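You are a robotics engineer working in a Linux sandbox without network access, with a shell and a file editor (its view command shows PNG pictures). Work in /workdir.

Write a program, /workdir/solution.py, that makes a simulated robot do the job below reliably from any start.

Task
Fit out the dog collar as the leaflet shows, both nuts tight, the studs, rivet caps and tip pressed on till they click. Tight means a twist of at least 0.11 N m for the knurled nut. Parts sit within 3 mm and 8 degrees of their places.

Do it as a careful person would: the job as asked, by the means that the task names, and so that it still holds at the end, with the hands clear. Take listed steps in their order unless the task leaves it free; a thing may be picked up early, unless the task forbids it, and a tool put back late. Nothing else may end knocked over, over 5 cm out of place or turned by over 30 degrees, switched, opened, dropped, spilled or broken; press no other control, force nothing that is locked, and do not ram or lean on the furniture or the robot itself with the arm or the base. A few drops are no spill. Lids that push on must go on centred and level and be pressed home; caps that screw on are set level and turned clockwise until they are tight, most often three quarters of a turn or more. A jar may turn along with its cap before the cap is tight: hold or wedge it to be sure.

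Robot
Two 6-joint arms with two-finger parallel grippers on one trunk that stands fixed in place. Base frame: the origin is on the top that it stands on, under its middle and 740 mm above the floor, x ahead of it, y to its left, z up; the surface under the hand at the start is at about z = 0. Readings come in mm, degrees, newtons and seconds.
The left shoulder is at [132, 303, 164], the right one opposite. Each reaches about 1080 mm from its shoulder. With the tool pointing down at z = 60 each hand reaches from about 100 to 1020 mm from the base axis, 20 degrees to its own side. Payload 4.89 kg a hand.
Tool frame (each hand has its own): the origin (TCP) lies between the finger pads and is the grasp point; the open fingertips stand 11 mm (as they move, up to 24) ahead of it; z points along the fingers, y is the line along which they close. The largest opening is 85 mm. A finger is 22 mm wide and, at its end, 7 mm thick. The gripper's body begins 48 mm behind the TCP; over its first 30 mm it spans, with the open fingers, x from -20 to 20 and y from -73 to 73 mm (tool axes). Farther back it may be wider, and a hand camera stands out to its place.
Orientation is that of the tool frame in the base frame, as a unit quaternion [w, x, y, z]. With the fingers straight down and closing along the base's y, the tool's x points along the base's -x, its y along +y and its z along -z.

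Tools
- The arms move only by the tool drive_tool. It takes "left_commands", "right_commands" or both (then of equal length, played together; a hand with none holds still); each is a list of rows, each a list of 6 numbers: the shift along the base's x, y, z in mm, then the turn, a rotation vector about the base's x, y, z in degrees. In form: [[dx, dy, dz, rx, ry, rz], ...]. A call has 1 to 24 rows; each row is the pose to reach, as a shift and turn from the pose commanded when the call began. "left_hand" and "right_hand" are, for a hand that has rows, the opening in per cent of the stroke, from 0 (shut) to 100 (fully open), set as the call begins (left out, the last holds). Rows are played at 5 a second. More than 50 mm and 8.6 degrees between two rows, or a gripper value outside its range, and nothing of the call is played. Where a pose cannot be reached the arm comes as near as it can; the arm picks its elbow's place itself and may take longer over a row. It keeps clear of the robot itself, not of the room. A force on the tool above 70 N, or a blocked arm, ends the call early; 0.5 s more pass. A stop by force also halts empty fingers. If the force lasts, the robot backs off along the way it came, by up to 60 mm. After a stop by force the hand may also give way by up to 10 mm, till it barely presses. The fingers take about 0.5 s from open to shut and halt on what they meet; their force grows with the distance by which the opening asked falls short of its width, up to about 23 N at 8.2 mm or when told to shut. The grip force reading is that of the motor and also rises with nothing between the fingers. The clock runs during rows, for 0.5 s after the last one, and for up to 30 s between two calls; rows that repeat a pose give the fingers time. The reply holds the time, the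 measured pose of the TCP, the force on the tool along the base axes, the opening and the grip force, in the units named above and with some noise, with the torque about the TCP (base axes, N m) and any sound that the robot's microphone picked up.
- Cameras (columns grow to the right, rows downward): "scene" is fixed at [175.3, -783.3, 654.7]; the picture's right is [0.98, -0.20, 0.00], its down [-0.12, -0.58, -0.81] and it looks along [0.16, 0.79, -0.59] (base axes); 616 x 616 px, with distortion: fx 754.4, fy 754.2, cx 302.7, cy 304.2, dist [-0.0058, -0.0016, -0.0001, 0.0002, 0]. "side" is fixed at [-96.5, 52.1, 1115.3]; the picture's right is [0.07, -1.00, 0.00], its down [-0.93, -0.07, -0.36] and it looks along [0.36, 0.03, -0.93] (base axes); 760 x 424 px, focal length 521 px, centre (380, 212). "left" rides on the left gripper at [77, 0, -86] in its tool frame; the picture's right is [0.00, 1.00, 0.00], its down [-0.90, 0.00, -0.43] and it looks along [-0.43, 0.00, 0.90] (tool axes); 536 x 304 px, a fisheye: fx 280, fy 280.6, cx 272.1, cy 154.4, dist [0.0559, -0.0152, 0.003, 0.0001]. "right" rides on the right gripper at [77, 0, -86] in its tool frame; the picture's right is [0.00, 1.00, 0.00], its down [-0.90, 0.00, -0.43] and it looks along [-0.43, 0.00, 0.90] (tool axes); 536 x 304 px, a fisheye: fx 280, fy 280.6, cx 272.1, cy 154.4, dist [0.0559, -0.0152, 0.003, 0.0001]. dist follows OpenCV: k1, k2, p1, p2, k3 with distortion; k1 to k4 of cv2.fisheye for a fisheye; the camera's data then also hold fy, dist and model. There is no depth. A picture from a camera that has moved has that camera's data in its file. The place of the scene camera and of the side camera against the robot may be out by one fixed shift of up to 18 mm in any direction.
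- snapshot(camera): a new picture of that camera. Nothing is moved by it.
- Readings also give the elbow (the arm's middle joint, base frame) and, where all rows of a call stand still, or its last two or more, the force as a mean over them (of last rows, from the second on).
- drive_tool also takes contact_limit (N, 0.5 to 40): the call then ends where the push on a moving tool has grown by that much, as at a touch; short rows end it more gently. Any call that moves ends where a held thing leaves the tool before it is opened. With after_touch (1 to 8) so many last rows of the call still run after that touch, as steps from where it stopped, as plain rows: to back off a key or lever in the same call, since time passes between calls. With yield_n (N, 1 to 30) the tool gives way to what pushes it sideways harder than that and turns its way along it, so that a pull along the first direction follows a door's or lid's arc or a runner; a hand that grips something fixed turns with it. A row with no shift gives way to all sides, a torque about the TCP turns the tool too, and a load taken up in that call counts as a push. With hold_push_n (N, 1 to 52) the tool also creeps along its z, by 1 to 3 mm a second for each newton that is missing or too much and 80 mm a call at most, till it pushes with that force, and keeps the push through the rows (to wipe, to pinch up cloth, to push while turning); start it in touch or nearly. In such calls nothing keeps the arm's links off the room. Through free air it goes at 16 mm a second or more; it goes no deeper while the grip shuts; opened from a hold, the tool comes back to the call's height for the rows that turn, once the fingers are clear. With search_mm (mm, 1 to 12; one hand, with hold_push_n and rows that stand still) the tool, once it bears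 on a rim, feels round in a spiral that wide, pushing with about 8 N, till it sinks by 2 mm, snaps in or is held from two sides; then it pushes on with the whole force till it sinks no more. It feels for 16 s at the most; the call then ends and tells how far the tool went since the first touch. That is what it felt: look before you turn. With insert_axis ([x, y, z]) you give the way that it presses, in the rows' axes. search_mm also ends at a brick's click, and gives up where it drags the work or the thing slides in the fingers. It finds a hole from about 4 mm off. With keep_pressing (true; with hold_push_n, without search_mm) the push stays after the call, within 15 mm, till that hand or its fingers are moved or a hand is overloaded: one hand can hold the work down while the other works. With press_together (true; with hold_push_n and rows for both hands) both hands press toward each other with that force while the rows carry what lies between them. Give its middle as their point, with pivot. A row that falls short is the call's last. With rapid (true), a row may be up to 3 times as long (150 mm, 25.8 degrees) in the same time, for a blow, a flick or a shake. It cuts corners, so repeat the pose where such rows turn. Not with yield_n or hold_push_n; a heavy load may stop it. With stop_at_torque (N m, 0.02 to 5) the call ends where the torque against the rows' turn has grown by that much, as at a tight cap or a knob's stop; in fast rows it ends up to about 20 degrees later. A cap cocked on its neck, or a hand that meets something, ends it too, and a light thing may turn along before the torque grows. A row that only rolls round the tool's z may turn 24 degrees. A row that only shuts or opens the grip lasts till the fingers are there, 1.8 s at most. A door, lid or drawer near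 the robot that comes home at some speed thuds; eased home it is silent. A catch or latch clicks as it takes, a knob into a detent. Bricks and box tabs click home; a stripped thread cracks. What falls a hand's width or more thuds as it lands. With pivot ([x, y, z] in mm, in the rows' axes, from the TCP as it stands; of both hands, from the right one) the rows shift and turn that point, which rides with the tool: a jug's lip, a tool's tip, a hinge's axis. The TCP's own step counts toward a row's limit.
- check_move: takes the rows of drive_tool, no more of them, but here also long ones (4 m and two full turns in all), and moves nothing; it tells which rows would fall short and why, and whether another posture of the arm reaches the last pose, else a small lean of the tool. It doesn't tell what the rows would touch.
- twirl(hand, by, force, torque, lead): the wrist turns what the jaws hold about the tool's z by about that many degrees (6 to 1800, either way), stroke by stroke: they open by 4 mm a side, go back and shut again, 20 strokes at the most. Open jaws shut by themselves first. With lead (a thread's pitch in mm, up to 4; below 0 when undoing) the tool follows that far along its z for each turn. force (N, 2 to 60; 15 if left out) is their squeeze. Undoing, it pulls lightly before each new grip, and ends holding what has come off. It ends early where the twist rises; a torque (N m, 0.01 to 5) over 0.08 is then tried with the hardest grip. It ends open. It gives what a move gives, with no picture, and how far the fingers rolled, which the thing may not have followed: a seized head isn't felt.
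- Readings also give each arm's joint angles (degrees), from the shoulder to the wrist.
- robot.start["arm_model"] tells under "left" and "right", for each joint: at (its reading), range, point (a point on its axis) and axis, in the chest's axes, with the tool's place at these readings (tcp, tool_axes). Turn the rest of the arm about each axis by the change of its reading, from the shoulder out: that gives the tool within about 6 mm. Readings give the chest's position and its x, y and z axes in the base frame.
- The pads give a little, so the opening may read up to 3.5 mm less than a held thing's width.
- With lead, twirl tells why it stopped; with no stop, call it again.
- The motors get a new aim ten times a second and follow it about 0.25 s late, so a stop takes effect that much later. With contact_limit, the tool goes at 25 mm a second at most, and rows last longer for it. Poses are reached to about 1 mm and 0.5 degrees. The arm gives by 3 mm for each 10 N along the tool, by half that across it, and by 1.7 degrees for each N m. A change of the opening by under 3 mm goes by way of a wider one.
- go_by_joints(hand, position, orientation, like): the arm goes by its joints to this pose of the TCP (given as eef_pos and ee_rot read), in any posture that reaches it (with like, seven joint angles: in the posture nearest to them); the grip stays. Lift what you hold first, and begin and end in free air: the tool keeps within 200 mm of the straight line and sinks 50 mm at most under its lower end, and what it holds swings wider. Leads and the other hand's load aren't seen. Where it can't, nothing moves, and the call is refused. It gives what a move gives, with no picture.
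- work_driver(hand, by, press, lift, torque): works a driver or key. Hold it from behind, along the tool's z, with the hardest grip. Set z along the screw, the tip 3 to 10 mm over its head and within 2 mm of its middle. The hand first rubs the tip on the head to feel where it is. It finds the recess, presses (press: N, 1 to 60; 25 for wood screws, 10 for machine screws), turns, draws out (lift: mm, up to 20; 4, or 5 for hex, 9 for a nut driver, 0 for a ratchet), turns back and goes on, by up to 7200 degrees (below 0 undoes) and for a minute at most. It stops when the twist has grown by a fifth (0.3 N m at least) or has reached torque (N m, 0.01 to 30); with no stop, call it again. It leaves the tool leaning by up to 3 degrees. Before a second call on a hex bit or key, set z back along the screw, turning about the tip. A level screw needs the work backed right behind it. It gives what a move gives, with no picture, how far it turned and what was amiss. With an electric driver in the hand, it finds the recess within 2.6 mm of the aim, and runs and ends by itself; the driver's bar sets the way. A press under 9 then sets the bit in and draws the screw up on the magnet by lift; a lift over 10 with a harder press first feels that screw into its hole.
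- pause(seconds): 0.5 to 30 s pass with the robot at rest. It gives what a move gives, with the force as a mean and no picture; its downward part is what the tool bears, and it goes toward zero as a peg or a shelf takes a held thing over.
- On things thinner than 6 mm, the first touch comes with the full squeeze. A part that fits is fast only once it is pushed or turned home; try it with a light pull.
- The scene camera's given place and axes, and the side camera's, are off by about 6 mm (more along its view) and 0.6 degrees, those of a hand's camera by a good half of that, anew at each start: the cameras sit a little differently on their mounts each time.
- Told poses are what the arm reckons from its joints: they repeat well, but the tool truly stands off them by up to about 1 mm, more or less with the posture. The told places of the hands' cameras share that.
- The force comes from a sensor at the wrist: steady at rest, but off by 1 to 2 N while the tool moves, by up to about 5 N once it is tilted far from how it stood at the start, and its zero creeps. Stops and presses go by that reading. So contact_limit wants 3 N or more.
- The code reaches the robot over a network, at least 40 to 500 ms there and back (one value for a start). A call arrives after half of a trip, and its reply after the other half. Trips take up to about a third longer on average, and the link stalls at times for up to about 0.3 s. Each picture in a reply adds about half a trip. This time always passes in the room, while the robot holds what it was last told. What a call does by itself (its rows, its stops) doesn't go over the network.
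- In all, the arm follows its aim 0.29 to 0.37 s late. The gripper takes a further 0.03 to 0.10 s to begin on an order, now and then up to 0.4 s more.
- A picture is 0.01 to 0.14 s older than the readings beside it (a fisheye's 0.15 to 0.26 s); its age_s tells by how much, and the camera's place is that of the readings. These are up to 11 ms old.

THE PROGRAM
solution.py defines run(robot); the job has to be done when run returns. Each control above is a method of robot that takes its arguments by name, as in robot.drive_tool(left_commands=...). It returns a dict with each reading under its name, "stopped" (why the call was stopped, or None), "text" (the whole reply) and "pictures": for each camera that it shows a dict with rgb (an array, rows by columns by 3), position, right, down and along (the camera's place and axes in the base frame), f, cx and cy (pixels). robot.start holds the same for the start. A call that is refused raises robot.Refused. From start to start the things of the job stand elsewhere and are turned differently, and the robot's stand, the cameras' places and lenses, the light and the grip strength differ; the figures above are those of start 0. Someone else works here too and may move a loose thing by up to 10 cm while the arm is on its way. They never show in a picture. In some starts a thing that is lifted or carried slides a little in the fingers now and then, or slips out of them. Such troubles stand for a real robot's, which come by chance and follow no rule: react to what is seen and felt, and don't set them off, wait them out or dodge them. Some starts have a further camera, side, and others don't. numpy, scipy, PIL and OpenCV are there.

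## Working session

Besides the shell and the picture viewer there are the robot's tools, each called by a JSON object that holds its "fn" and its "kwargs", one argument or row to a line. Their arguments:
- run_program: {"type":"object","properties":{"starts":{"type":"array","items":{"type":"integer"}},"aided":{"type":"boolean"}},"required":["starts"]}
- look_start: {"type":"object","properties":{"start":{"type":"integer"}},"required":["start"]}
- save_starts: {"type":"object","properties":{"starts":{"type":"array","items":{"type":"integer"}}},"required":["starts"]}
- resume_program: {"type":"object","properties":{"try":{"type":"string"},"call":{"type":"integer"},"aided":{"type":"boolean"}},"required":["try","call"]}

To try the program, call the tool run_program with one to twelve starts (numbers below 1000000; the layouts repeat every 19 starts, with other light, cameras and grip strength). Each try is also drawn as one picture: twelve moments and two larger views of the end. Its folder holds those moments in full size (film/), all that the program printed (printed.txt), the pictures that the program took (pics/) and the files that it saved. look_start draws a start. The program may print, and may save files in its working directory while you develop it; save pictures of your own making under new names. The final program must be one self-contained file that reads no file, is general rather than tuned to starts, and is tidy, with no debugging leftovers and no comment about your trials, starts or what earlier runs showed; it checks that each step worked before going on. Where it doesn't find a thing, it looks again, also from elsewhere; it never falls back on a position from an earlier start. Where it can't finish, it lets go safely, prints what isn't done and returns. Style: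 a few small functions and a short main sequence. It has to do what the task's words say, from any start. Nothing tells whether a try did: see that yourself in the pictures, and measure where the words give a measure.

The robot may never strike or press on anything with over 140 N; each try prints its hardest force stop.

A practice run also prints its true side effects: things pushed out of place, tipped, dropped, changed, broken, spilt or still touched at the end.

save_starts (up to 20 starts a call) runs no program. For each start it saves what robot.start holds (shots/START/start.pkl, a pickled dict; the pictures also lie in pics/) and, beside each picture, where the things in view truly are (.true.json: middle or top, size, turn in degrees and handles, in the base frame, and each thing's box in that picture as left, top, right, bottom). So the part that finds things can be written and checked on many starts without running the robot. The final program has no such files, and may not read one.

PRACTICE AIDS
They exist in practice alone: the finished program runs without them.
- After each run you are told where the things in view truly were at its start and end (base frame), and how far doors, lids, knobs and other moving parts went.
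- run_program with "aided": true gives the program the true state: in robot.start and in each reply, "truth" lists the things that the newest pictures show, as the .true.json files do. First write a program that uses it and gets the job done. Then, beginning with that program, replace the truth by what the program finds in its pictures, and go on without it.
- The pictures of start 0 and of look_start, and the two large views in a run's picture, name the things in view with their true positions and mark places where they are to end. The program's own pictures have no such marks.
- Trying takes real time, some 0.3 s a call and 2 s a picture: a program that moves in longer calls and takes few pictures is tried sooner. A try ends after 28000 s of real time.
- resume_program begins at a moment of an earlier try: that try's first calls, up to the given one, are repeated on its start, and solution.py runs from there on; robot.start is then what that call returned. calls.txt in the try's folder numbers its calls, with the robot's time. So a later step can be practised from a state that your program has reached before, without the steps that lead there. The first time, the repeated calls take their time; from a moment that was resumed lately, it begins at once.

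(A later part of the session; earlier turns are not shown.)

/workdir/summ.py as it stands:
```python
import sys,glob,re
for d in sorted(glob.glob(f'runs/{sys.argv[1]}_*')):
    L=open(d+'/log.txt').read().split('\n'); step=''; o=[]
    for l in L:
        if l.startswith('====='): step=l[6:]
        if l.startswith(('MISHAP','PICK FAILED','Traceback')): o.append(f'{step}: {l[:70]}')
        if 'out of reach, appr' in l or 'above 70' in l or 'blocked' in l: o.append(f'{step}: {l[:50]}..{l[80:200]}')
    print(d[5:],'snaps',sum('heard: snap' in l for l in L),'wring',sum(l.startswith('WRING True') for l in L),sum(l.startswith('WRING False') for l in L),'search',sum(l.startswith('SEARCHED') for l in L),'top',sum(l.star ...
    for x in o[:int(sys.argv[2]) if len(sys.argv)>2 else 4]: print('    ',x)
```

{"fn": "run_program", "kwargs": {
  "starts": [142,161,120,121,126,128,129,130,131,132,133,134],
  "aided": true
}}

```text
start 142: the program ran to its end; ended at 784 s after 473 calls; force stops 0; side effects: none; picture: runs/022_start142/film.png
truly, at the start (base frame, mm): buckle middle [270.0, 286.0, 16.0], turned -89.0 degrees; lead ring middle [271.0, 222.0, 16.0], turned -89.0 degrees; cover tab middle [299.0, 145.0, 16.0], turned -89.0 degrees; name plate middle [243.0, 144.0, 15.0], turned -89.0 degrees; knurled nut middle [155.0, 218.0, 5.0], turned 90.0 degrees; rivet cap middle [343.0, 45.0, 5.0], turned 30.0 degrees; knurled nut middle [473.0, 276.0, 5.0], turned 19.0 degrees; rivet cap middle [349.0, 186.0, 5.0], turned 154.0 degrees; stone stud middle [228.0, 2.0, 7.0], turned -122.0 degrees; cone stud middle [414.0, -324.0, 9.0], turned 119.0 degrees; stone stud middle [197.0, -273.0, 7.0], turned 15.0 degrees; stone stud middle [523.0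, 132.0, 7.0], turned -69.0 degrees; cone stud middle [174.0, -70.0, 9.0], turned -113.0 degrees; stone stud middle [527.0, 45.0, 7.0], turned 26.0 degrees; strap tip middle [144.0, -226.0, 5.0], turned 162.0 degrees; leaflet middle [585.0, -303.0, 133.0], turned -98.0 degrees
truly, at the end (base frame, mm): buckle middle [394.0, 289.0, 20.0], turned 90.0 degrees; lead ring middle [395.0, 179.0, 20.0], turned -90.0 degrees; cover tab middle [395.0, 234.0, 25.0], turned 90.0 degrees; name plate middle [394.0, 21.0, 19.0], turned 90.0 degrees; knurled nut middle [395.0, 212.0, 33.0], turned -163.0 degrees; rivet cap middle [395.0, 53.0, 25.0], turned 120.0 degrees; knurled nut middle [395.0, 256.0, 33.0], turned 128.0 degrees; rivet cap middle [395.0, -11.0, 25.0], turned -118.0 degrees; stone stud middle [395.0, 146.0, 24.0], turned -30.0 degrees; cone stud middle [395.0, 114.0, 26.0], turned -151.0 degrees; stone stud middle [395.0, 82.0, 24.0], turned 89.0 degrees; stone stud middle [395.0, -40.0, 24.0], turned -54.0 degrees; cone stud middle [395.0, -72.0, 26.0], turned -23.0 degrees; stone stud middle [395.0, -104.0, 24.0], turned 115.0 degrees; strap tip middle [395.0, -203.0, 18.0], turned -91.0 degrees; collar strap middle [395.0, 48.0, 22.0], turned -90.0 degrees
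red stud the red stud has slid in the fingers
real 737 from 21:58:29

start 161: the program ran to its end; ended at 768 s after 450 calls; force stops 0; side effects: none; picture: runs/022_start161/film.png
truly, at the start (base frame, mm): buckle middle [270.0, 286.0, 16.0], turned -89.0 degrees; lead ring middle [271.0, 222.0, 16.0], turned -89.0 degrees; cover tab middle [300.0, 145.0, 16.0], turned -89.0 degrees; name plate middle [244.0, 144.0, 15.0], turned -89.0 degrees; knurled nut middle [155.0, 218.0, 5.0], turned 90.0 degrees; rivet cap middle [343.0, 45.0, 5.0], turned 30.0 degrees; knurled nut middle [473.0, 276.0, 5.0], turned 19.0 degrees; rivet cap middle [349.0, 186.0, 5.0], turned 154.0 degrees; stone stud middle [228.0, 2.0, 7.0], turned -122.0 degrees; cone stud middle [414.0, -324.0, 9.0], turned 119.0 degrees; stone stud middle [197.0, -274.0, 7.0], turned 15.0 degrees; stone stud middle [523.0, 132.0, 7.0], turned -69.0 degrees; cone stud middle [174.0, -70.0, 9.0], turned -113.0 degrees; stone stud middle [527.0, 45.0, 7.0], turned 26.0 degrees; strap tip middle [144.0, -226.0, 5.0], turned 162.0 degrees; leaflet middle [585.0, -303.0, 133.0], turned -98.0 degrees
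truly, at the end (base frame, mm): buckle middle [394.0, 288.0, 20.0], turned 90.0 degrees; lead ring middle [394.0, 177.0, 20.0], turned -90.0 degrees; cover tab middle [395.0, 232.0, 25.0], turned 90.0 degrees; name plate middle [395.0, 19.0, 19.0], turned 90.0 degrees; knurled nut middle [395.0, 210.0, 33.0], turned -153.0 degrees; rivet cap middle [395.0, 51.0, 25.0], turned 120.0 degrees; knurled nut middle [395.0, 254.0, 33.0], turned 133.0 degrees; rivet cap middle [395.0, -13.0, 25.0], turned -116.0 degrees; stone stud middle [395.0, 144.0, 24.0], turned -32.0 degrees; cone stud middle [395.0, -74.0, 26.0], turned -151.0 degrees; stone stud middle [395.0, 80.0, 24.0], turned 89.0 degrees; stone stud middle [395.0, -42.0, 24.0], turned 21.0 degrees; cone stud middle [395.0, 112.0, 26.0], turned -23.0 degrees; stone stud middle [395.0, -106.0, 24.0], turned 116.0 degrees; strap tip middle [396.0, -205.0, 18.0], turned -89.0 degrees; collar strap middle [395.0, 47.0, 22.0], turned -90.0 degrees
real 715 from 21:58:54

start 120: the program ran to its end; ended at 764 s after 699 calls; force stops 0; side effects: none; picture: runs/022_start120/film.png
truly, at the start (base frame, mm): buckle middle [257.0, 20.0, 16.0], turned -89.0 degrees; lead ring middle [258.0, -45.0, 16.0], turned -89.0 degrees; cover tab middle [287.0, -122.0, 16.0], turned -89.0 degrees; name plate middle [231.0, -123.0, 15.0], turned -89.0 degrees; knurled nut middle [460.0, 109.0, 5.0], turned -166.0 degrees; rivet cap middle [183.0, -415.0, 5.0], turned -176.0 degrees; knurled nut middle [370.0, 152.0, 5.0], turned 8.0 degrees; rivet cap middle [342.0, -71.0, 5.0], turned 4.0 degrees; stone stud middle [232.0, -275.0, 7.0], turned 63.0 degrees; cone stud middle [282.0, -330.0, 9.0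], turned 172.0 degrees; stone stud middle [295.0, -602.0, 7.0], turned -37.0 degrees; stone stud middle [217.0, -344.0, 7.0], turned -23.0 degrees; cone stud middle [274.0, -214.0, 9.0], turned -66.0 degrees; stone stud middle [264.0, -456.0, 7.0], turned 148.0 degrees; strap tip middle [171.0, -514.0, 5.0], turned -41.0 degrees; parts rest middle [258.0, -62.0, 7.0], turned -89.0 degrees
truly, at the end (base frame, mm): buckle middle [395.0, -11.0, 20.0], turned 90.0 degrees; lead ring middle [395.0, -121.0, 20.0], turned -89.0 degrees; cover tab middle [394.0, -67.0, 25.0], turned 91.0 degrees; name plate middle [395.0, -280.0, 19.0], turned 90.0 degrees; knurled nut middle [395.0, -89.0, 33.0], turned -51.0 degrees; rivet cap middle [395.0, -312.0, 25.0], turned -85.0 degrees; knurled nut middle [395.0, -45.0, 33.0], turned 137.0 degrees; rivet cap middle [395.0, -248.0, 25.0], turned 95.0 degrees; stone stud middle [395.0, -155.0, 24.0], turned 154.0 degrees; cone stud middle [395.0, -373.0, 26.0], turned -99.0 degrees; stone stud middle [395.0, -341.0, 24.0], turned 53.0 degrees; stone stud middle [395.0, -219.0, 24.0], turned 52.0 degrees; cone stud middle [395.0, -187.0, 26.0], turned 24.0 degrees; stone stud middle [395.0, -405.0, 24.0], turned -122.0 degrees; strap tip middle [395.0, -504.0, 19.0], turned -90.0 degrees; parts rest middle [258.0, -62.0, 7.0], turned -89.0 degrees
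real 723 from 21:59:20

start 121: the program ran to its end; ended at 1726 s after 1356 calls; force stops 0; side effects: none; picture: runs/022_start121/film.png
truly, at the start (base frame, mm): buckle middle [265.0, 78.0, 16.0], turned -110.0 degrees; lead ring middle [243.0, 18.0, 16.0], turned -110.0 degrees; cover tab middle [242.0, -64.0, 16.0], turned -110.0 degrees; name plate middle [190.0, -45.0, 15.0], turned -110.0 degrees; knurled nut middle [506.0, -18.0, 5.0], turned -65.0 degrees; rivet cap middle [484.0, 102.0, 5.0], turned -63.0 degrees; knurled nut middle [369.0, 181.0, 5.0], turned 67.0 degrees; rivet cap middle [191.0, -207.0, 5.0], turned 48.0 degrees; stone stud middle [481.0, -113.0, 7.0], turned 89.0 degrees; cone stud middle [531.0, -196.0, 9.0], turned 32.0 degrees; stone stud middle [296.0, -169.0, 7.0], turned 83.0 degrees; stone stud middle [188.0, -453.0, 7.0], turned -155.0 degrees; cone stud middle [451.0, -170.0, 9.0], turned -73.0 degrees; stone stud middle [495.0, -177.0, 7.0], turned 58.0 degrees; strap tip middle [270.0, -223.0, 5.0], turned -156.0 degrees; pattern card middle [617.0, 23.0, 76.0], turned -84.0 degrees
truly, at the end (base frame, mm): buckle middle [396.0, 87.0, 20.0], turned 90.0 degrees; lead ring middle [395.0, -23.0, 20.0], turned -90.0 degrees; cover tab middle [395.0, 31.0, 25.0], turned 91.0 degrees; name plate middle [396.0, -181.0, 19.0], turned 90.0 degrees; knurled nut middle [395.0, 10.0, 33.0], turned 37.0 degrees; rivet cap middle [395.0, -149.0, 25.0], turned 27.0 degrees; knurled nut middle [395.0, 54.0, 33.0], turned -158.0 degrees; rivet cap middle [395.0, -213.0, 25.0], turned -177.0 degrees; stone stud middle [395.0, -306.0, 24.0], turned 179.0 degrees; cone stud middle [395.0, -274.0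, 26.0], turned 121.0 degrees; stone stud middle [395.0, -120.0, 24.0], turned 173.0 degrees; stone stud middle [395.0, -242.0, 24.0], turned -65.0 degrees; cone stud middle [395.0, -88.0, 26.0], turned 17.0 degrees; stone stud middle [395.0, -56.0, 24.0], turned 148.0 degrees; strap tip middle [308.0, -284.0, 5.0], turned 180.0 degrees; parts rest middle [237.0, 2.0, 7.0], turned -110.0 degrees
strap tip no strap tip could be taken up
strap tip no strap tip could be taken up
strap tip no strap tip could be taken up
strap tip no strap tip could be taken up
strap tip no strap tip could be taken up
strap tip no strap tip could be taken up
Stopped: no strap tip could be taken up. Not fitted: strap tip
real 1320 from 21:58:29

start 126: the program ran to its end; ended at 760 s after 484 calls; force stops 0; side effects: none; picture: runs/022_start126/film.png
truly, at the start (base frame, mm): buckle middle [171.0, 179.0, 16.0], turned -67.0 degrees; lead ring middle [196.0, 120.0, 16.0], turned -67.0 degrees; cover tab middle [252.0, 60.0, 16.0], turned -67.0 degrees; name plate middle [200.0, 38.0, 15.0], turned -67.0 degrees; knurled nut middle [251.0, 296.0, 5.0], turned 92.0 degrees; rivet cap middle [478.0, -44.0, 5.0], turned 105.0 degrees; knurled nut middle [492.0, 181.0, 5.0], turned 79.0 degrees; rivet cap middle [286.0, -74.0, 5.0], turned -39.0 degrees; stone stud middle [324.0, 2.0, 7.0], turned 169.0 degrees; cone stud middle [162.0, -198.0, 9.0], turned 8.0 degrees; stone stud middle [271.0, -116.0, 7.0], turned -154.0 degrees; stone stud middle [467.0, -264.0, 7.0], turned 131.0 degrees; cone stud middle [363.0, -323.0, 9.0], turned 176.0 degrees; stone stud middle [478.0, 16.0, 7.0], turned -6.0 degrees; strap tip middle [174.0, -74.0, 5.0], turned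 -175.0 degrees; leaflet middle [618.0, -333.0, 133.0], turned -87.0 degrees
truly, at the end (base frame, mm): buckle middle [394.0, 239.0, 20.0], turned 90.0 degrees; lead ring middle [394.0, 129.0, 20.0], turned -90.0 degrees; cover tab middle [394.0, 184.0, 25.0], turned 90.0 degrees; name plate middle [394.0, -29.0, 19.0], turned 90.0 degrees; knurled nut middle [395.0, 161.0, 33.0], turned -148.0 degrees; rivet cap middle [395.0, 2.0, 25.0], turned -165.0 degrees; knurled nut middle [395.0, 205.0, 33.0], turned -160.0 degrees; rivet cap middle [395.0, -62.0, 25.0], turned 50.0 degrees; stone stud middle [395.0, 95.0, 24.0], turned -105.0 degrees; cone stud middle [395.0, -123.0, 26.0], turned 68.0 degrees; stone stud middle [395.0, -91.0, 24.0], turned -70.0 degrees; stone stud middle [395.0, 31.0, 24.0], turned -167.0 degrees; cone stud middle [395.0, 63.0, 26.0], turned -96.0 degrees; stone stud middle [395.0, -155.0, 24.0], turned 83.0 degrees; strap tip middle [394.0, -253.0, 20.0], turned -90.0 degrees; collar strap middle [395.0, -2.0, 22.0], turned -90.0 degrees
red stud the part slipped out of the fingers
real 702 from 21:59:22

start 128: the program ran to its end; ended at 760 s after 610 calls; force stops 0; side effects: none; picture: runs/022_start128/film.png
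truly, at the start (base frame, mm): buckle middle [204.0, 144.0, 16.0], turned -121.0 degrees; lead ring middle [171.0, 89.0, 16.0], turned -121.0 degrees; cover tab middle [154.0, 8.0, 16.0], turned -121.0 degrees; name plate middle [107.0, 37.0, 15.0], turned -121.0 degrees; knurled nut middle [405.0, 115.0, 5.0], turned -149.0 degrees; rivet cap middle [210.0, -123.0, 5.0], turned 151.0 degrees; knurled nut middle [448.0, 97.0, 5.0], turned -129.0 degrees; rivet cap middle [128.0, -196.0, 5.0], turned 100.0 degrees; stone stud middle [410.0, 5.0, 7.0], turned 159.0 degrees; cone stud middle [274.0, -107.0, 9.0], turned -66.0 degrees; stone stud middle [198.0, -89.0, 7.0], turned -26.0 degrees; stone stud middle [13.0, -117.0, 7.0], turned -119.0 degrees; cone stud middle [421.0, -45.0, 9.0], turned -159.0 degrees; stone stud middle [249.0, -162.0, 7.0], turned -77.0 degrees; strap tip middle [329.0, -388.0, 5.0], turned 48.0 degrees; pattern card middle [574.0, 117.0, 76.0], turned -95.0 degrees
truly, at the end (base frame, mm): buckle middle [346.0, 239.0, 20.0], turned 89.0 degrees; lead ring middle [347.0, 129.0, 20.0], turned -90.0 degrees; cover tab middle [346.0, 183.0, 25.0], turned 90.0 degrees; name plate middle [345.0, -30.0, 19.0], turned 90.0 degrees; knurled nut middle [345.0, 161.0, 33.0], turned -43.0 degrees; rivet cap middle [345.0, 2.0, 25.0], turned -119.0 degrees; knurled nut middle [345.0, 205.0, 33.0], turned -22.0 degrees; rivet cap middle [345.0, -62.0, 25.0], turned -169.0 degrees; stone stud middle [345.0, 95.0, 24.0], turned -110.0 degrees; cone stud middle [345.0, -123.0, 26.0], turned 24.0 degrees; stone stud middle [345.0, 31.0, 24.0], turned 64.0 degrees; stone stud middle [345.0, -91.0, 24.0], turned -29.0 degrees; cone stud middle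 [345.0, 63.0, 26.0], turned -69.0 degrees; stone stud middle [345.0, -155.0, 24.0], turned 23.0 degrees; strap tip middle [346.0, -253.0, 19.0], turned -90.0 degrees; collar strap middle [345.0, -2.0, 22.0], turned -90.0 degrees
real 737 from 21:58:31

start 129: the program ran to its end; ended at 913 s after 907 calls; force stops 0; side effects: type blank1 was pushed out of place; picture: runs/022_start129/film.png
truly, at the start (base frame, mm): buckle middle [277.0, 79.0, 16.0], turned -89.0 degrees; lead ring middle [278.0, 15.0, 16.0], turned -89.0 degrees; cover tab middle [307.0, -62.0, 16.0], turned -89.0 degrees; name plate middle [251.0, -63.0, 15.0], turned -89.0 degrees; knurled nut middle [407.0, 201.0, 5.0], turned 83.0 degrees; rivet cap middle [196.0, 62.0, 5.0], turned -123.0 degrees; knurled nut middle [254.0, 191.0, 5.0], turned 119.0 degrees; rivet cap middle [136.0, -147.0, 5.0], turned 140.0 degrees; stone stud middle [298.0, -360.0, 7.0], turned 156.0 degrees; cone stud middle [244.0, -226.0, 9.0], turned 2.0 degrees; stone stud middle [222.0, -273.0, 7.0], turned -119.0 degrees; stone stud middle [178.0, -403.0, 7.0], turned -95.0 degrees; cone stud middle [156.0, -46.0, 9.0], turned -78.0 degrees; stone stud middle [293.0, -215.0, 7.0], turned -87.0 degrees; strap tip middle [112.0, -301.0, 5.0], turned -106.0 degrees; leaflet middle [582.0, -477.0, 133.0], turned -90.0 degrees
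truly, at the end (base frame, mm): buckle middle [393.0, 90.0, 20.0], turned 90.0 degrees; lead ring middle [394.0, -20.0, 20.0], turned -90.0 degrees; cover tab middle [395.0, 34.0, 25.0], turned 90.0 degrees; name plate middle [395.0, -179.0, 19.0], turned 90.0 degrees; knurled nut middle [394.0, 55.0, 33.0], turned -170.0 degrees; rivet cap middle [394.0, -212.0, 25.0], turned -33.0 degrees; knurled nut middle [394.0, 11.0, 33.0], turned -134.0 degrees; rivet cap middle [394.0, -148.0, 25.0], turned -130.0 degrees; stone stud middle [394.0, -55.0, 24.0], turned -114.0 degrees; cone stud middle [244.0, -226.0, 9.0], turned 2.0 degrees; stone stud middle [394.0, -241.0, 24.0], turned -29.0 degrees; stone stud middle [394.0, -119.0, 24.0], turned -6.0 degrees; cone stud middle [394.0, -87.0, 26.0], turned 13.0 degrees; stone stud middle [293.0, -215.0, 7.0], turned -87.0 degrees; strap tip middle [112.0, -301.0, 5.0], turned -106.0 degrees; parts rest middle [278.0, -3.0, 7.0], turned -89.0 degrees
cone stud the cone stud has slid in the fingers
cone stud the cone stud has slid in the fingers
cone stud the cone stud has slid in the fingers
cone stud the cone stud has slid in the fingers
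cone stud the cone stud has slid in the fingers
cone stud the cone stud has slid in the fingers
Stopped: the cone stud has slid in the fingers. Not fitted: cone stud, teal stud, strap tip
real 828 from 21:58:50

start 130: the program ran to its end; ended at 792 s after 416 calls; force stops 0; side effects: none; picture: runs/022_start130/film.png
truly, at the start (base frame, mm): buckle middle [270.0, 222.0, 16.0], turned -90.0 degrees; lead ring middle [270.0, 158.0, 16.0], turned -90.0 degrees; cover tab middle [298.0, 80.0, 16.0], turned -90.0 degrees; name plate middle [242.0, 80.0, 15.0], turned -90.0 degrees; knurled nut middle [480.0, 6.0, 5.0], turned -31.0 degrees; rivet cap middle [114.0, 66.0, 5.0], turned -3.0 degrees; knurled nut middle [492.0, -124.0, 5.0], turned 74.0 degrees; rivet cap middle [474.0, 80.0, 5.0], turned 35.0 degrees; stone stud middle [480.0, -196.0, 7.0], turned 125.0 degrees; cone stud middle [521.0, 80.0, 9.0], turned 67.0 degrees; stone stud middle [177.0, -106.0, 7.0], turned 161.0 degrees; stone stud middle [237.0, -86.0, 7.0], turned 47.0 degrees; cone stud middle [253.0, -257.0, 9.0], turned 55.0 degrees; stone stud middle [134.0, -127.0, 7.0], turned 136.0 degrees; strap tip middle [322.0, -388.0, 5.0], turned 73.0 degrees; leaflet middle [623.0, -309.0, 133.0], turned -92.0 degrees
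truly, at the end (base frame, mm): buckle middle [397.0, 188.0, 20.0], turned 90.0 degrees; lead ring middle [395.0, 78.0, 20.0], turned -90.0 degrees; cover tab middle [396.0, 133.0, 25.0], turned 89.0 degrees; name plate middle [395.0, -81.0, 19.0], turned 90.0 degrees; knurled nut middle [396.0, 155.0, 33.0], turned 91.0 degrees; rivet cap middle [395.0, -112.0, 25.0], turned 103.0 degrees; knurled nut middle [395.0, 111.0, 33.0], turned -165.0 degrees; rivet cap middle [395.0, -48.0, 25.0], turned 125.0 degrees; stone stud middle [395.0, -205.0, 24.0], turned -146.0 degrees; cone stud middle [395.0, 13.0, 26.0], turned 157.0 degrees; stone stud middle [395.0, -141.0, 24.0], turned -109.0 degrees; stone stud middle [395.0, -19.0, 24.0], turned 136.0 degrees; cone stud middle [395.0, -173.0, 26.0], turned 144.0 degrees; stone stud middle [395.0, 45.0, 24.0], turned -134.0 degrees; strap tip middle [394.0, -304.0, 19.0], turned -91.0 degrees; collar strap middle [395.0, -52.0, 22.0], turned -90.0 degrees
real 696 from 21:59:23

start 131: the program ran to its end; ended at 941 s after 699 calls; force stops 0; side effects: type blank1 was pushed out of place; picture: runs/022_start131/film.png
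truly, at the start (base frame, mm): buckle middle [275.0, 202.0, 16.0], turned -90.0 degrees; lead ring middle [275.0, 138.0, 16.0], turned -90.0 degrees; cover tab middle [303.0, 60.0, 16.0], turned -90.0 degrees; name plate middle [247.0, 60.0, 15.0], turned -90.0 degrees; knurled nut middle [506.0, 239.0, 5.0], turned 171.0 degrees; rivet cap middle [463.0, 46.0, 5.0], turned 88.0 degrees; knurled nut middle [472.0, 184.0, 5.0], turned -136.0 degrees; rivet cap middle [273.0, -173.0, 5.0], turned -168.0 degrees; stone stud middle [481.0, 112.0, 7.0], turned 105.0 degrees; cone stud middle [152.0, 86.0, 9.0], turned -153.0 degrees; stone stud middle [297.0, -263.0, 7.0], turned -57.0 degrees; stone stud middle [134.0, -57.0, 7.0], turned -48.0 degrees; cone stud middle [221.0, -206.0, 9.0], turned -42.0 degrees; stone stud middle [307.0, -37.0, 7.0], turned -134.0 degrees; strap tip middle [296.0, -88.0, 5.0], turned -16.0 degrees; leaflet middle [604.0, -397.0, 133.0], turned -90.0 degrees
truly, at the end (base frame, mm): buckle middle [395.0, 189.0, 20.0], turned 89.0 degrees; lead ring middle [397.0, 79.0, 20.0], turned -90.0 degrees; cover tab middle [396.0, 132.0, 25.0], turned 90.0 degrees; name plate middle [395.0, -80.0, 19.0], turned 90.0 degrees; knurled nut middle [396.0, 111.0, 33.0], turned -74.0 degrees; rivet cap middle [395.0, -48.0, 25.0], turned 178.0 degrees; knurled nut middle [396.0, 155.0, 33.0], turned -19.0 degrees; rivet cap middle [395.0, -112.0, 25.0], turned -76.0 degrees; stone stud middle [481.0, 112.0, 7.0], turned 105.0 degrees; cone stud middle [396.0, 13.0, 26.0], turned -64.0 degrees; stone stud middle [395.0, -141.0, 24.0], turned 134.0 degrees; stone stud middle [395.0, -19.0, 24.0], turned -32.0 degrees; cone stud middle [221.0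, -206.0, 9.0], turned -42.0 degrees; stone stud middle [396.0, 45.0, 24.0], turned -45.0 degrees; strap tip middle [296.0, -88.0, 5.0], turned -16.0 degrees; collar strap middle [395.0, -53.0, 22.0], turned -90.0 degrees
red stud the part slipped out of the fingers
cone stud the cone stud does not go on
cone stud the cone stud has slid in the fingers
cone stud the cone stud has slid in the fingers
cone stud the part slipped out of the fingers
cone stud the cone stud does not go on
cone stud the cone stud has slid in the fingers
Stopped: the cone stud has slid in the fingers. Not fitted: cone stud, teal stud, strap tip
real 827 from 21:58:56

start 132: the program ran to its end; ended at 1528 s after 1183 calls; force stops 0; side effects: none; picture: runs/022_start132/film.png
truly, at the start (base frame, mm): buckle middle [185.0, 363.0, 16.0], turned -97.0 degrees; lead ring middle [178.0, 299.0, 16.0], turned -97.0 degrees; cover tab middle [197.0, 219.0, 16.0], turned -97.0 degrees; name plate middle [141.0, 225.0, 15.0], turned -97.0 degrees; knurled nut middle [80.0, 234.0, 5.0], turned 26.0 degrees; rivet cap middle [191.0, 58.0, 5.0], turned -169.0 degrees; knurled nut middle [147.0, 133.0, 5.0], turned 22.0 degrees; rivet cap middle [73.0, 135.0, 5.0], turned 49.0 degrees; stone stud middle [413.0, 118.0, 7.0], turned -10.0 degrees; cone stud middle [224.0, -327.0, 9.0], turned -80.0 degrees; stone stud middle [219.0, 10.0, 7.0], turned 155.0 degrees; stone stud middle [257.0, -283.0, 7.0], turned -56.0 degrees; cone stud middle [198.0, -100.0, 9.0], turned 54.0 degrees; stone stud middle [113.0, -183.0, 7.0], turned 101.0 degrees; strap tip middle [164.0, 16.0, 5.0], turned 93.0 degrees; leaflet middle [518.0, -184.0, 133.0], turned -90.0 degrees
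truly, at the end (base frame, mm): buckle middle [296.0, 338.0, 20.0], turned 90.0 degrees; lead ring middle [296.0, 229.0, 20.0], turned -91.0 degrees; cover tab middle [296.0, 282.0, 25.0], turned 90.0 degrees; name plate middle [295.0, 70.0, 19.0], turned 90.0 degrees; knurled nut middle [296.0, 305.0, 33.0], turned 129.0 degrees; rivet cap middle [296.0, 38.0, 25.0], turned -79.0 degrees; knurled nut middle [296.0, 261.0, 33.0], turned 142.0 degrees; rivet cap middle [296.0, 102.0, 25.0], turned 139.0 degrees; stone stud middle [296.0, 195.0, 24.0], turned 78.0 degrees; cone stud middle [296.0, 163.0, 26.0], turned -5.0 degrees; stone stud middle [296.0, 9.0, 24.0], turned -114.0 degrees; stone stud middle [296.0, 131.0, 24.0], turned 34.0 degrees; cone stud middle [296.0, -23.0, 26.0], turned 146.0 degrees; stone stud middle [296.0, -55.0, 24.0], turned -168.0 degrees; strap tip middle [233.0, -3.0, 5.0], turned 79.0 degrees; collar strap middle [296.0, 98.0, 22.0], turned -90.0 degrees
strap tip the part slipped out of the fingers
strap tip no strap tip could be taken up
strap tip no strap tip could be taken up
strap tip no strap tip could be taken up
strap tip no strap tip could be taken up
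strap tip no strap tip could be taken up
Stopped: no strap tip could be taken up. Not fitted: strap tip
real 1265 from 21:59:15

start 133: the program ran to its end; ended at 792 s after 451 calls; force stops 0; side effects: none; picture: runs/022_start133/film.png
truly, at the start (base frame, mm): buckle middle [201.0, 323.0, 16.0], turned -85.0 degrees; lead ring middle [206.0, 259.0, 16.0], turned -85.0 degrees; cover tab middle [241.0, 184.0, 16.0], turned -85.0 degrees; name plate middle [186.0, 179.0, 15.0], turned -85.0 degrees; knurled nut middle [276.0, 66.0, 5.0], turned 92.0 degrees; rivet cap middle [260.0, 30.0, 5.0], turned 140.0 degrees; knurled nut middle [432.0, 84.0, 5.0], turned 30.0 degrees; rivet cap middle [53.0, 77.0, 5.0], turned -59.0 degrees; stone stud middle [200.0, -2.0, 7.0], turned 117.0 degrees; cone stud middle [407.0, 168.0, 9.0], turned -3.0 degrees; stone stud middle [221.0, -41.0, 7.0], turned 162.0 degrees; stone stud middle [461.0, 14.0, 7.0], turned 129.0 degrees; cone stud middle [418.0, 0.0, 9.0], turned 152.0 degrees; stone stud middle [161.0, -303.0, 7.0], turned -46.0 degrees; strap tip middle [248.0, -104.0, 5.0], turned -149.0 degrees; pattern card middle [544.0, 620.0, 76.0], turned -90.0 degrees
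truly, at the end (base frame, mm): buckle middle [345.0, 288.0, 20.0], turned 90.0 degrees; lead ring middle [344.0, 178.0, 20.0], turned -90.0 degrees; cover tab middle [345.0, 232.0, 25.0], turned 90.0 degrees; name plate middle [345.0, 20.0, 19.0], turned 90.0 degrees; knurled nut middle [345.0, 210.0, 33.0], turned -149.0 degrees; rivet cap middle [345.0, -13.0, 25.0], turned -130.0 degrees; knurled nut middle [345.0, 254.0, 33.0], turned 147.0 degrees; rivet cap middle [345.0, 51.0, 25.0], turned 91.0 degrees; stone stud middle [345.0, -106.0, 24.0], turned -154.0 degrees; cone stud middle [345.0, -74.0, 26.0], turned 87.0 degrees; stone stud middle [345.0, -42.0, 24.0], turned -107.0 degrees; stone stud middle [345.0, 80.0, 24.0], turned -141.0 degrees; cone stud middle [345.0, 112.0, 26.0], turned -118.0 degrees; stone stud middle [345.0, 144.0, 24.0], turned 15.0 degrees; strap tip middle [345.0, -204.0, 18.0], turned -91.0 degrees; collar strap middle [345.0, 47.0, 22.0], turned -90.0 degrees
real 715 from 21:58:54

start 134: the program ran to its end; ended at 1078 s after 558 calls; force stops 0; side effects: none; picture: runs/022_start134/film.png
truly, at the start (base frame, mm): buckle middle [178.0, 252.0, 16.0], turned -83.0 degrees; lead ring middle [185.0, 188.0, 16.0], turned -83.0 degrees; cover tab middle [222.0, 114.0, 16.0], turned -83.0 degrees; name plate middle [167.0, 107.0, 15.0], turned -83.0 degrees; knurled nut middle [409.0, 20.0, 5.0], turned -71.0 degrees; rivet cap middle [467.0, 152.0, 5.0], turned 19.0 degrees; knurled nut middle [280.0, 38.0, 5.0], turned -177.0 degrees; rivet cap middle [434.0, 192.0, 5.0], turned 159.0 degrees; stone stud middle [277.0, -6.0, 7.0], turned 71.0 degrees; cone stud middle [183.0, -62.0, 9.0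], turned 38.0 degrees; stone stud middle [227.0, -139.0, 7.0], turned -173.0 degrees; stone stud middle [467.0, 19.0, 7.0], turned 36.0 degrees; cone stud middle [152.0, -292.0, 9.0], turned -23.0 degrees; stone stud middle [397.0, -81.0, 7.0], turned 162.0 degrees; strap tip middle [262.0, -320.0, 5.0], turned 1.0 degrees; leaflet middle [533.0, -274.0, 133.0], turned -89.0 degrees
truly, at the end (base frame, mm): buckle middle [347.0, 289.0, 22.0], turned 85.0 degrees; lead ring middle [340.0, 178.0, 23.0], turned -93.0 degrees; cover tab middle [344.0, 233.0, 28.0], turned 87.0 degrees; name plate middle [335.0, 20.0, 22.0], turned 87.0 degrees; knurled nut middle [345.0, 211.0, 35.0], turned 30.0 degrees; rivet cap middle [336.0, 52.0, 29.0], turned 107.0 degrees; knurled nut middle [347.0, 255.0, 35.0], turned -71.0 degrees; rivet cap middle [333.0, -12.0, 29.0], turned -113.0 degrees; stone stud middle [341.0, 145.0, 27.0], turned 158.0 degrees; cone stud middle [331.0, -73.0, 30.0], turned 125.0 degrees; stone stud middle [338.0, 81.0, 27.0], turned -86.0 degrees; stone stud middle [332.0, -41.0, 28.0], turned 123.0 degrees; cone stud middle [339.0, 113.0, 29.0], turned 20.0 degrees; stone stud middle [329.0, -105.0, 28.0], turned -111.0 degrees; strap tip middle [325.0, -204.0, 27.0], turned -74.0 degrees; collar strap middle [336.0, 48.0, 26.0], turned -93.0 degrees
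strap tip the strap tip does not go on
strap tip the part slipped out of the fingers
strap tip no strap tip could be taken up
strap tip no strap tip could be taken up
strap tip no strap tip could be taken up
strap tip no strap tip could be taken up
Stopped: no strap tip could be taken up. Not fitted: strap tip
real 1035 from 21:58:30
```

```bash
cd /workdir; python3 summ.py 022 3 | cut -c1-150; for s in 129 131; do echo "--- $s"; grep -E "^LEAD cone" runs/022_start$s/log.txt | cut -c1-150; awk '/===== cone stud 123/{c++} c==1' runs/022_start$s/log.txt | grep -vE "^  #[0-9]+ [0-9]" | cut -c1-170 | head -14; done
```

```text
022_start120 snaps 9 wring 4 0 search 1 top 0 again 0 down 1
022_start121 snaps 8 wring 4 0 search 0 top 0 again 0 down 60
     strap tip 250: MISHAP no strap tip could be taken up
     strap tip 250: MISHAP no strap tip could be taken up
     strap tip 250: MISHAP no strap tip could be taken up
022_start126 snaps 9 wring 4 0 search 2 top 0 again 5 down 0
     red stud -31: MISHAP the part slipped out of the fingers
022_start128 snaps 9 wring 4 0 search 2 top 0 again 2 down 1
     teal stud -95: PICK FAILED no teal stud is there [248.49, -161.88, 0.0, 0.0, 0.0]
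022_start129 snaps 6 wring 4 0 search 0 top 0 again 9 down 6
     cone stud 123: PICK FAILED no cone stud is there [245.12, -225.88, 0.0, 0.0, 0.0]
     cone stud 123: PICK FAILED the cone stud was missed [284.71, 630.11, 0.0, 0.0, 0.0]
     cone stud 123: MISHAP the cone stud has slid in the fingers
022_start130 snaps 9 wring 4 0 search 1 top 0 again 0 down 0
022_start131 snaps 6 wring 4 0 search 2 top 0 again 2 down 5
     red stud -31: MISHAP the part slipped out of the fingers
     cone stud 123: MISHAP the cone stud does not go on
     cone stud 123: MISHAP the cone stud has slid in the fingers
022_start132 snaps 8 wring 4 0 search 0 top 0 again 46 down 1
     knurled nut -161: PICK FAILED no knurled nut is there [147.4, 131.27, 0.0, 0.0, 0.0]
     strap tip 250: MISHAP the part slipped out of the fingers
     strap tip 250: PICK FAILED the fingers met something [249.07, -5.09, 4.0, 100.57, 11.
022_start133 snaps 9 wring 4 0 search 2 top 1 again 2 down 0
     knurled nut -161: PICK FAILED no knurled nut is there [275.78, 66.09, 0.0, 0.0, 0.0]
022_start134 snaps 8 wring 4 0 search 1 top 0 again 38 down 1
     knurled nut -205: PICK FAILED no knurled nut is there [406.92, 20.37, 0.0, 0.0, 0.0]
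     strap tip 250: MISHAP the strap tip does not go on
     strap tip 250: MISHAP the part slipped out of the fingers
022_start142 snaps 9 wring 4 0 search 1 top 1 again 9 down 2
     red stud 91: MISHAP the red stud has slid in the fingers
022_start161 snaps 9 wring 4 0 search 1 top 1 again 1 down 1
     knurled nut -161: PICK FAILED no knurled nut is there [156.8, 216.99, 0.0, 0.0, 0.0]
--- 129
LEAD cone stud 0.46 [157.51, -43.45, 0.0, 0.0, 0.0] TRUE cone stud [156.0, -46.0, 9.0] yaw -78.0 tilt 0 [0.0, 18.0]
LEAD cone stud 0.24 [284.4, 455.37, 0.0, 0.0, 0.0] TRUE none
LEAD cone stud 0.21 [286.82, 310.44, 0.0, 0.0, 0.0] TRUE none
LEAD cone stud 0.31 [245.68, -224.62, 0.0, 0.0, 0.0] TRUE cone stud [244.0, -226.0, 9.0] yaw 2.0 tilt 0 [0.0, 18.0]
===== cone stud 123
  #482 picture 61
AGAIN ['0.31 [ 246. -225.    0.]', '0.24 [284. 455.   0.]', '0.23 [ 591. -191.    0.]', '0.23 [ 322. -105.    0.]']
  #484 picture 62
AGAIN ['0.31 [ 246. -225.    0.]', '0.24 [284. 455.   0.]', '0.23 [ 591. -191.    0.]', '0.23 [ 322. -105.    0.]']
  #486 picture 63
AGAIN ['0.28 [ 245. -224.    0.]', '0.24 [284. 455.   0.]', '0.23 [ 591. -191.    0.]', '0.23 [ 322. -105.    0.]']
  #488 picture 64
AGAIN ['0.31 [ 245. -225.    0.]', '0.24 [284. 455.   0.]', '0.23 [ 591. -191.    0.]', '0.23 [ 322. -105.    0.]']
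  #490 picture 65
AGAIN ['0.31 [ 245. -225.    0.]', '0.24 [284. 455.   0.]', '0.23 [574. 157.   0.]', '0.23 [ 591. -191.    0.]']
  #492 picture 66
AGAIN ['0.45 [ 245. -226.    0.]', '0.24 [284. 455.   0.]', '0.23 [574. 157.   0.]', '0.23 [ 591. -191.    0.]']
PLAN [245.12, -225.88, 26.19, 0.0, 0.0] Grip(yaw=0, width=14, aside=0, tilt=0) cost 0.0
--- 131
LEAD cone stud 0.35 [284.53, 559.98, 0.0, 0.0, 0.0] TRUE none
LEAD cone stud 0.36 [156.21, 84.22, 0.0, 0.0, 0.0] TRUE cone stud [152.0, 86.0, 9.0] yaw -153.0 tilt 0 [0.0, 18.0]
LEAD cone stud 0.29 [220.87, -205.34, 0.0, 0.0, 0.0] TRUE cone stud [221.0, -206.0, 9.0] yaw -42.0 tilt 0 [0.0, 18.0]
LEAD cone stud 0.21 [561.97, -116.06, 0.0, 0.0, 0.0] TRUE none
===== cone stud 123
PLAN [285.49, 556.42, 27.47, -75.0, 25.0] Grip(yaw=-75, width=14, aside=0, tilt=25) cost 26.5
  #487 picture 65
LOCATE cone stud 0.52 [293.2, 549.8, 0.0, 0.0, 0.0] TRUE blank spacer [285.0, 550.0, 11.0] yaw -96.0 tilt 0 [0.0, 21.0]
PLAN [300.95, 542.05, 25.78, -45.0, 45.0] Grip(yaw=-45, width=14, aside=0, tilt=45) cost 73.9
  #615 picture 66
LOCATE cone stud 0.4 [279.77, 553.51, 0.0, 0.0, 0.0] TRUE blank spacer [285.0, 550.0, 11.0] yaw -96.0 tilt 0 [0.0, 21.0]
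  #620 picture 67
HELD cone stud fit 0.3 [-1.0, 0.04, -0.98] 0.0 [0.3, 0.1, 0.25, 0.06] [396.76, -171.71, 42.0, 90.0, 0.0] TRUE blank spacer [396.0, -164.0, 54.0] yaw 1.0 tilt 1 [43.0, 64.
STRAP 0.71 [0.2, -0.2, -1.06, -0.02, 0.02]
LOWERED 4 [0.04, 0.52, 5.23, -0.27, -0.72] False
LOWERED 4 [0.04, 0.62, 5.23, -0.27, -0.72] False
SEARCHED [0.94, -14.78, 4.23, 0.36, -1.16] False
MISHAP the cone stud does not go on
```

```bash
cd /workdir && for s in 121 132; do echo "--- $s"; grep -E "^LEAD strap" runs/022_start$s/log.txt | cut -c1-150; awk '/===== strap tip/{c++} c==1||c==2' runs/022_start$s/log.txt | grep -vE "^  #[0-9]+ [0-9]" | cut -c1-170 | head -34; done
```

```text
--- 121
LEAD strap tip 0.9 [274.22, -222.96, 4.0, 209.93, 11.0] TRUE strap tip [270.0, -223.0, 5.0] yaw -156.0 tilt 11 [-4.0, 14.0]
===== strap tip 250
PLAN [275.65, -222.14, 26.48, 29.93, 4.0] Grip(yaw=np.float64(29.926803588867188), width=38, aside=0.0, tilt=15) cost 15.6
  #400 picture 69
LOCATE strap tip 0.99 [273.69, -221.71, 4.0, 204.48, 11.0] TRUE strap tip [270.0, -223.0, 5.0] yaw -156.0 tilt 11 [-4.0, 14.0]
PLAN [275.18, -221.03, 26.48, 24.48, 4.0] Grip(yaw=np.float64(24.476900671488153), width=38, aside=0.0, tilt=15) cost 15.49
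  #405 picture 70
LOCATE strap tip 0.85 [274.09, -221.53, 4.0, 204.7, 11.0] TRUE strap tip [270.0, -223.0, 5.0] yaw -156.0 tilt 11 [-4.0, 14.0]
ROOM 43.15 43.0
PLAN [303.64, -278.0, 26.48, 0.0, 4.0] Grip(yaw=np.float64(0.0), width=38, aside=0.0, tilt=15) cost 15.0
  #416 picture 71
LOCATE strap tip 0.99 [301.61, -278.18, 4.0, 179.32, 11.0] TRUE strap tip [297.0, -278.0, 5.0] yaw 179.0 tilt 11 [-4.0, 14.0]
PLAN [303.25, -278.2, 26.48, -0.68, 4.0] Grip(yaw=np.float64(-0.683305337817302), width=38, aside=0.0, tilt=15) cost 15.01
  #421 picture 72
LOCATE strap tip 0.9 [302.04, -278.33, 4.0, 179.24, 11.0] TRUE strap tip [297.0, -278.0, 5.0] yaw 179.0 tilt 11 [-4.0, 14.0]
ROOM 43.54 43.0
PLAN [305.64, -278.0, 26.48, 0.0, 4.0] Grip(yaw=np.float64(0.0), width=38, aside=0.0, tilt=15) cost 15.0
  #432 picture 73
LOCATE strap tip 0.99 [303.64, -278.53, 4.0, 179.7, 11.0] TRUE strap tip [299.0, -278.0, 5.0] yaw 180.0 tilt 11 [-4.0, 14.0]
PLAN [305.28, -278.54, 26.48, -0.3, 4.0] Grip(yaw=np.float64(-0.3026904913104147), width=38, aside=0.0, tilt=15) cost 15.01
  #437 picture 74
LOCATE strap tip 0.93 [304.27, -278.36, 4.0, 179.64, 11.0] TRUE strap tip [299.0, -278.0, 5.0] yaw 180.0 tilt 11 [-4.0, 14.0]
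ROOM 43.94 43.0
PLAN [307.64, -278.0, 26.48, 0.0, 4.0] Grip(yaw=np.float64(0.0), width=38, aside=0.0, tilt=15) cost 15.0
  #448 picture 75
LOCATE strap tip 0.99 [305.78, -278.58, 4.0, 180.0, 11.0] TRUE strap tip [301.0, -278.0, 5.0] yaw 180.0 tilt 11 [-4.0, 14.0]
PLAN [307.42, -278.58, 26.48, 0.0, 4.0] Grip(yaw=np.float64(0.0020388509015560885), width=38, aside=0.0, tilt=15) cost 15.0
  #453 picture 76
LOCATE strap tip 0.91 [306.1, -278.43, 4.0, 179.88, 11.0] TRUE strap tip [301.0, -278.0, 5.0] yaw 180.0 tilt 11 [-4.0, 14.0]
ROOM 45.14 43.0
PLAN [309.64, -278.0, 26.48, 0.0, 4.0] Grip(yaw=np.float64(0.0), width=38, aside=0.0, tilt=15) cost 15.0
  #464 picture 77
LOCATE strap tip 0.98 [308.52, -278.61, 4.0, 179.94, 11.0] TRUE strap tip [304.0, -278.0, 5.0] yaw 180.0 tilt 11 [-4.0, 14.0]
PLAN [310.16, -278.62, 26.48, -0.06, 4.0] Grip(yaw=np.float64(-0.0627124918958657), width=38, aside=0.0, tilt=15) cost 15.0
  #469 picture 78
--- 132
LEAD strap tip 0.73 [165.13, 11.07, 4.0, 94.63, 11.0] TRUE strap tip [164.0, 16.0, 5.0] yaw 93.0 tilt 11 [-4.0, 14.0]
===== strap tip 250
PLAN [165.2, 10.21, 25.76, -85.37, -11.0] Grip(yaw=np.float64(-85.36701965332031), width=38, aside=0.0, tilt=0) cost 1.71
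  #785 picture 73
LOCATE strap tip 0.96 [164.23, 12.69, 4.0, 93.65, 11.0] TRUE strap tip [164.0, 16.0, 5.0] yaw 93.0 tilt 11 [-4.0, 14.0]
PLAN [164.28, 11.83, 25.76, -86.35, -11.0] Grip(yaw=np.float64(-86.34951613504792), width=38, aside=0.0, tilt=0) cost 1.73
  #789 picture 74
LOCATE strap tip 0.68 [164.46, 12.31, 4.0, 93.3, 11.0] TRUE strap tip [164.0, 16.0, 5.0] yaw 93.0 tilt 11 [-4.0, 14.0]
MISHAP the part slipped out of the fingers
  #794 picture 75
DROPPED [240.2, -6.4, 72.1, -60.34, -9.62] [([248.0, -1.0, 12.0], 19)]
===== strap tip 250
  #796 picture 76
AGAIN ['0.48 [249.  -5.   4.]', '0.26 [267. 562.   4.]', '0.23 [250.  -6.   9.]', '0.23 [252.  -6.  17.]']
PLAN [249.23, -5.94, 25.76, 100.57, 11.0] Grip(yaw=np.float64(100.57454681396484), width=38, aside=0.0, tilt=0) cost 0.51
  #800 picture 77
LOCATE strap tip 0.63 [248.83, -3.82, 4.0, 99.91, 11.0] TRUE strap tip [248.0, -1.0, 12.0] yaw 94.0 tilt 19 [-1.0, 24.0]
PLAN [248.97, -4.67, 25.76, 99.91, 11.0] Grip(yaw=np.float64(99.91086428629525), width=38, aside=0.0, tilt=0) cost 0.5
  #804 picture 78
LOCATE strap tip 0.49 [248.38, -2.48, 4.0, 100.3, 11.0] TRUE strap tip [248.0, -1.0, 12.0] yaw 94.0 tilt 19 [-1.0, 24.0]
PICK FAILED the fingers met something [249.07, -5.09, 4.0, 100.57, 11.0]
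  #808 picture 79
AGAIN ['0.42 [248.  -8.   4.]', '0.26 [267. 562.   4.]', '0.23 [250.  -6.   9.]', '0.23 [252.  -6.  17.]']
PLAN [248.29, -8.53, 25.76, 92.84, 11.0] Grip(yaw=np.float64(92.84053039550781), width=38, aside=0.0, tilt=0) cost 0.36
  #812 picture 80
LOCATE strap tip 0.67 [248.87, -3.85, 4.0, 99.06, 11.0] TRUE strap tip [248.0, -1.0, 12.0] yaw 94.0 tilt 19 [-1.0, 24.0]
PLAN [249.01, -4.7, 25.76, 99.06, 11.0] Grip(yaw=np.float64(99.06371183646607), width=38, aside=0.0, tilt=0) cost 0.48
  #816 picture 81
LOCATE strap tip 0.49 [248.14, -2.44, 4.0, 100.95, 11.0] TRUE strap tip [248.0, -1.0, 12.0] yaw 94.0 tilt 19 [-1.0, 24.0]
PICK FAILED the fingers met something [248.25, -7.67, 4.0, 92.84, 11.0]
  #820 picture 82
AGAIN ['0.26 [267. 562.   4.]', '0.23 [250.  -6.   9.]', '0.23 [252.  -6.  17.]', '0.22 [190. 563.   4.]']
  #822 picture 83
AGAIN ['0.26 [267. 562.   4.]', '0.23 [250.  -6.   9.]', '0.23 [252.  -6.  17.]', '0.22 [190. 563.   4.]']
  #824 picture 84
```

```bash
cd /workdir && awk '/===== strap tip/{c++} c==1||c==2' runs/022_start134/log.txt | cut -c1-190 | head -44
```

```text
===== strap tip 250
  #416 715.0 1 r [344.4, -101.5, 93.1] 90 F [0.4, 1.4, -0.8] Mz 0.0 w 47.3 0.1 
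PLAN [256.92, -321.28, 25.76, -5.49, 11.0] Grip(yaw=np.float64(-5.486236572265625), width=38, aside=0.0, tilt=0) cost 0.11
  #418 719.3 17 r [274.9, -323.1, 119.0] -6 F [0.0, 2.0, 0.0] Mz 0.04 w 47.3 0.1 
  #419 picture 73
LOCATE strap tip 0.85 [257.86, -320.11, 4.0, 0.34, 11.0] TRUE strap tip [262.0, -320.0, 5.0] yaw 1.0 tilt 11 [-4.0, 14.0]
PLAN [257.0, -320.12, 25.76, 0.34, 11.0] Grip(yaw=np.float64(0.34416129606649004), width=38, aside=0.0, tilt=0) cost 0.01
  #421 721.3 2 r [275.5, -319.8, 119.1] 0 F [-0.3, 1.0, 0.1] Mz 0.01 w 47.3 0.1 
  #422 723.1 5 r [261.5, -319.8, 53.3] 0 F [-0.5, 1.9, -0.5] Mz 0.06 w 47.3 0.0 
  #423 picture 74
LOCATE strap tip 0.78 [259.01, -319.99, 4.0, 360.07, 11.0] TRUE strap tip [262.0, -320.0, 5.0] yaw 1.0 tilt 11 [-4.0, 14.0]
  #424 726.0 8 r [258.7, -319.9, 26.0] 0 F [0.2, 1.5, 0.5] Mz 0.04 w 47.3 0.1 
  #425 728.0 1 r [258.7, -319.9, 26.0] 0 F [0.2, 1.5, 0.3] Mz 0.04 w 38.1 41.5 
  #426 729.6 4 r [258.2, -319.8, 41.0] 0 F [0.2, 1.7, -0.6] Mz 0.04 w 38.1 41.9 
  #427 734.0 18 r [344.7, -196.0, 63.7] -90 F [-0.6, 1.4, -1.1] Mz 0.0 w 38.1 41.4 
  #428 picture 75
HELD strap tip fit 0.65 [1.67, 0.37, 0.0] 1.04 [0.56, 0.65, 0.24, 0.18] [343.86, -200.73, 42.3, -89.99, 0.0] TRUE strap tip [345.0, -203.0, 43.0] yaw -90.0 tilt 0 [37.0, 50.0]
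STRAP 0.76 [-0.53, 0.11, -0.88, 0.03, 0.03]
  #429 736.4 6 r [344.3, -196.7, 49.5] -90 F [0.0, 1.2, -1.1] Mz -0.01 w 38.1 41.9 
  #430 738.5 12 r [344.2, -196.7, 43.7] -90 F [0.4, 1.0, 0.2] Mz 0.0 w 38.1 41.6 stopped in row 8 (right hand): the force on the tool changed by as much as was asked; the commanded pose now 
LOWERED 4 [0.28, -0.23, 6.13, 0.15, -0.16] False
  #431 739.9 7 r [344.3, -196.7, 43.7] -90 F [0.2, 0.9, 0.2] Mz -0.01 w 38.1 42.1 stopped in row 4 (right hand): the force on the tool changed by as much as was asked; the commanded pose now
LOWERED 4 [0.38, -0.23, 6.13, 0.15, -0.16] False
  #432 746.5 1 r [344.1, -195.3, 41.7] -90 F [0.5, -0.1, -0.3] Mz -0.01 w 38.1 41.8 the right tool went since the first touch: [-0.2, 1.4, -1.7] / stopped in row 1 (right hand): it sank and 
SEARCHED [0.18, 1.17, 4.13, 0.15, -1.14] False
MISHAP the strap tip does not go on
===== strap tip 250
ROOM 43.16 43.0
  #433 748.5 16 r [336.4, -224.3, 72.3] -62 F [-0.2, 1.4, -0.7] Mz -0.02 w 0.0 31.1 stopped in row 7 (right hand): the held thing left the tool; the commanded pose is now the measured one
MISHAP the part slipped out of the fingers
  #434 picture 76
DROPPED [336.4, -224.3, 72.3, -62.01, 2.85] [([325.0, -204.0, 27.0], 13)]
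```

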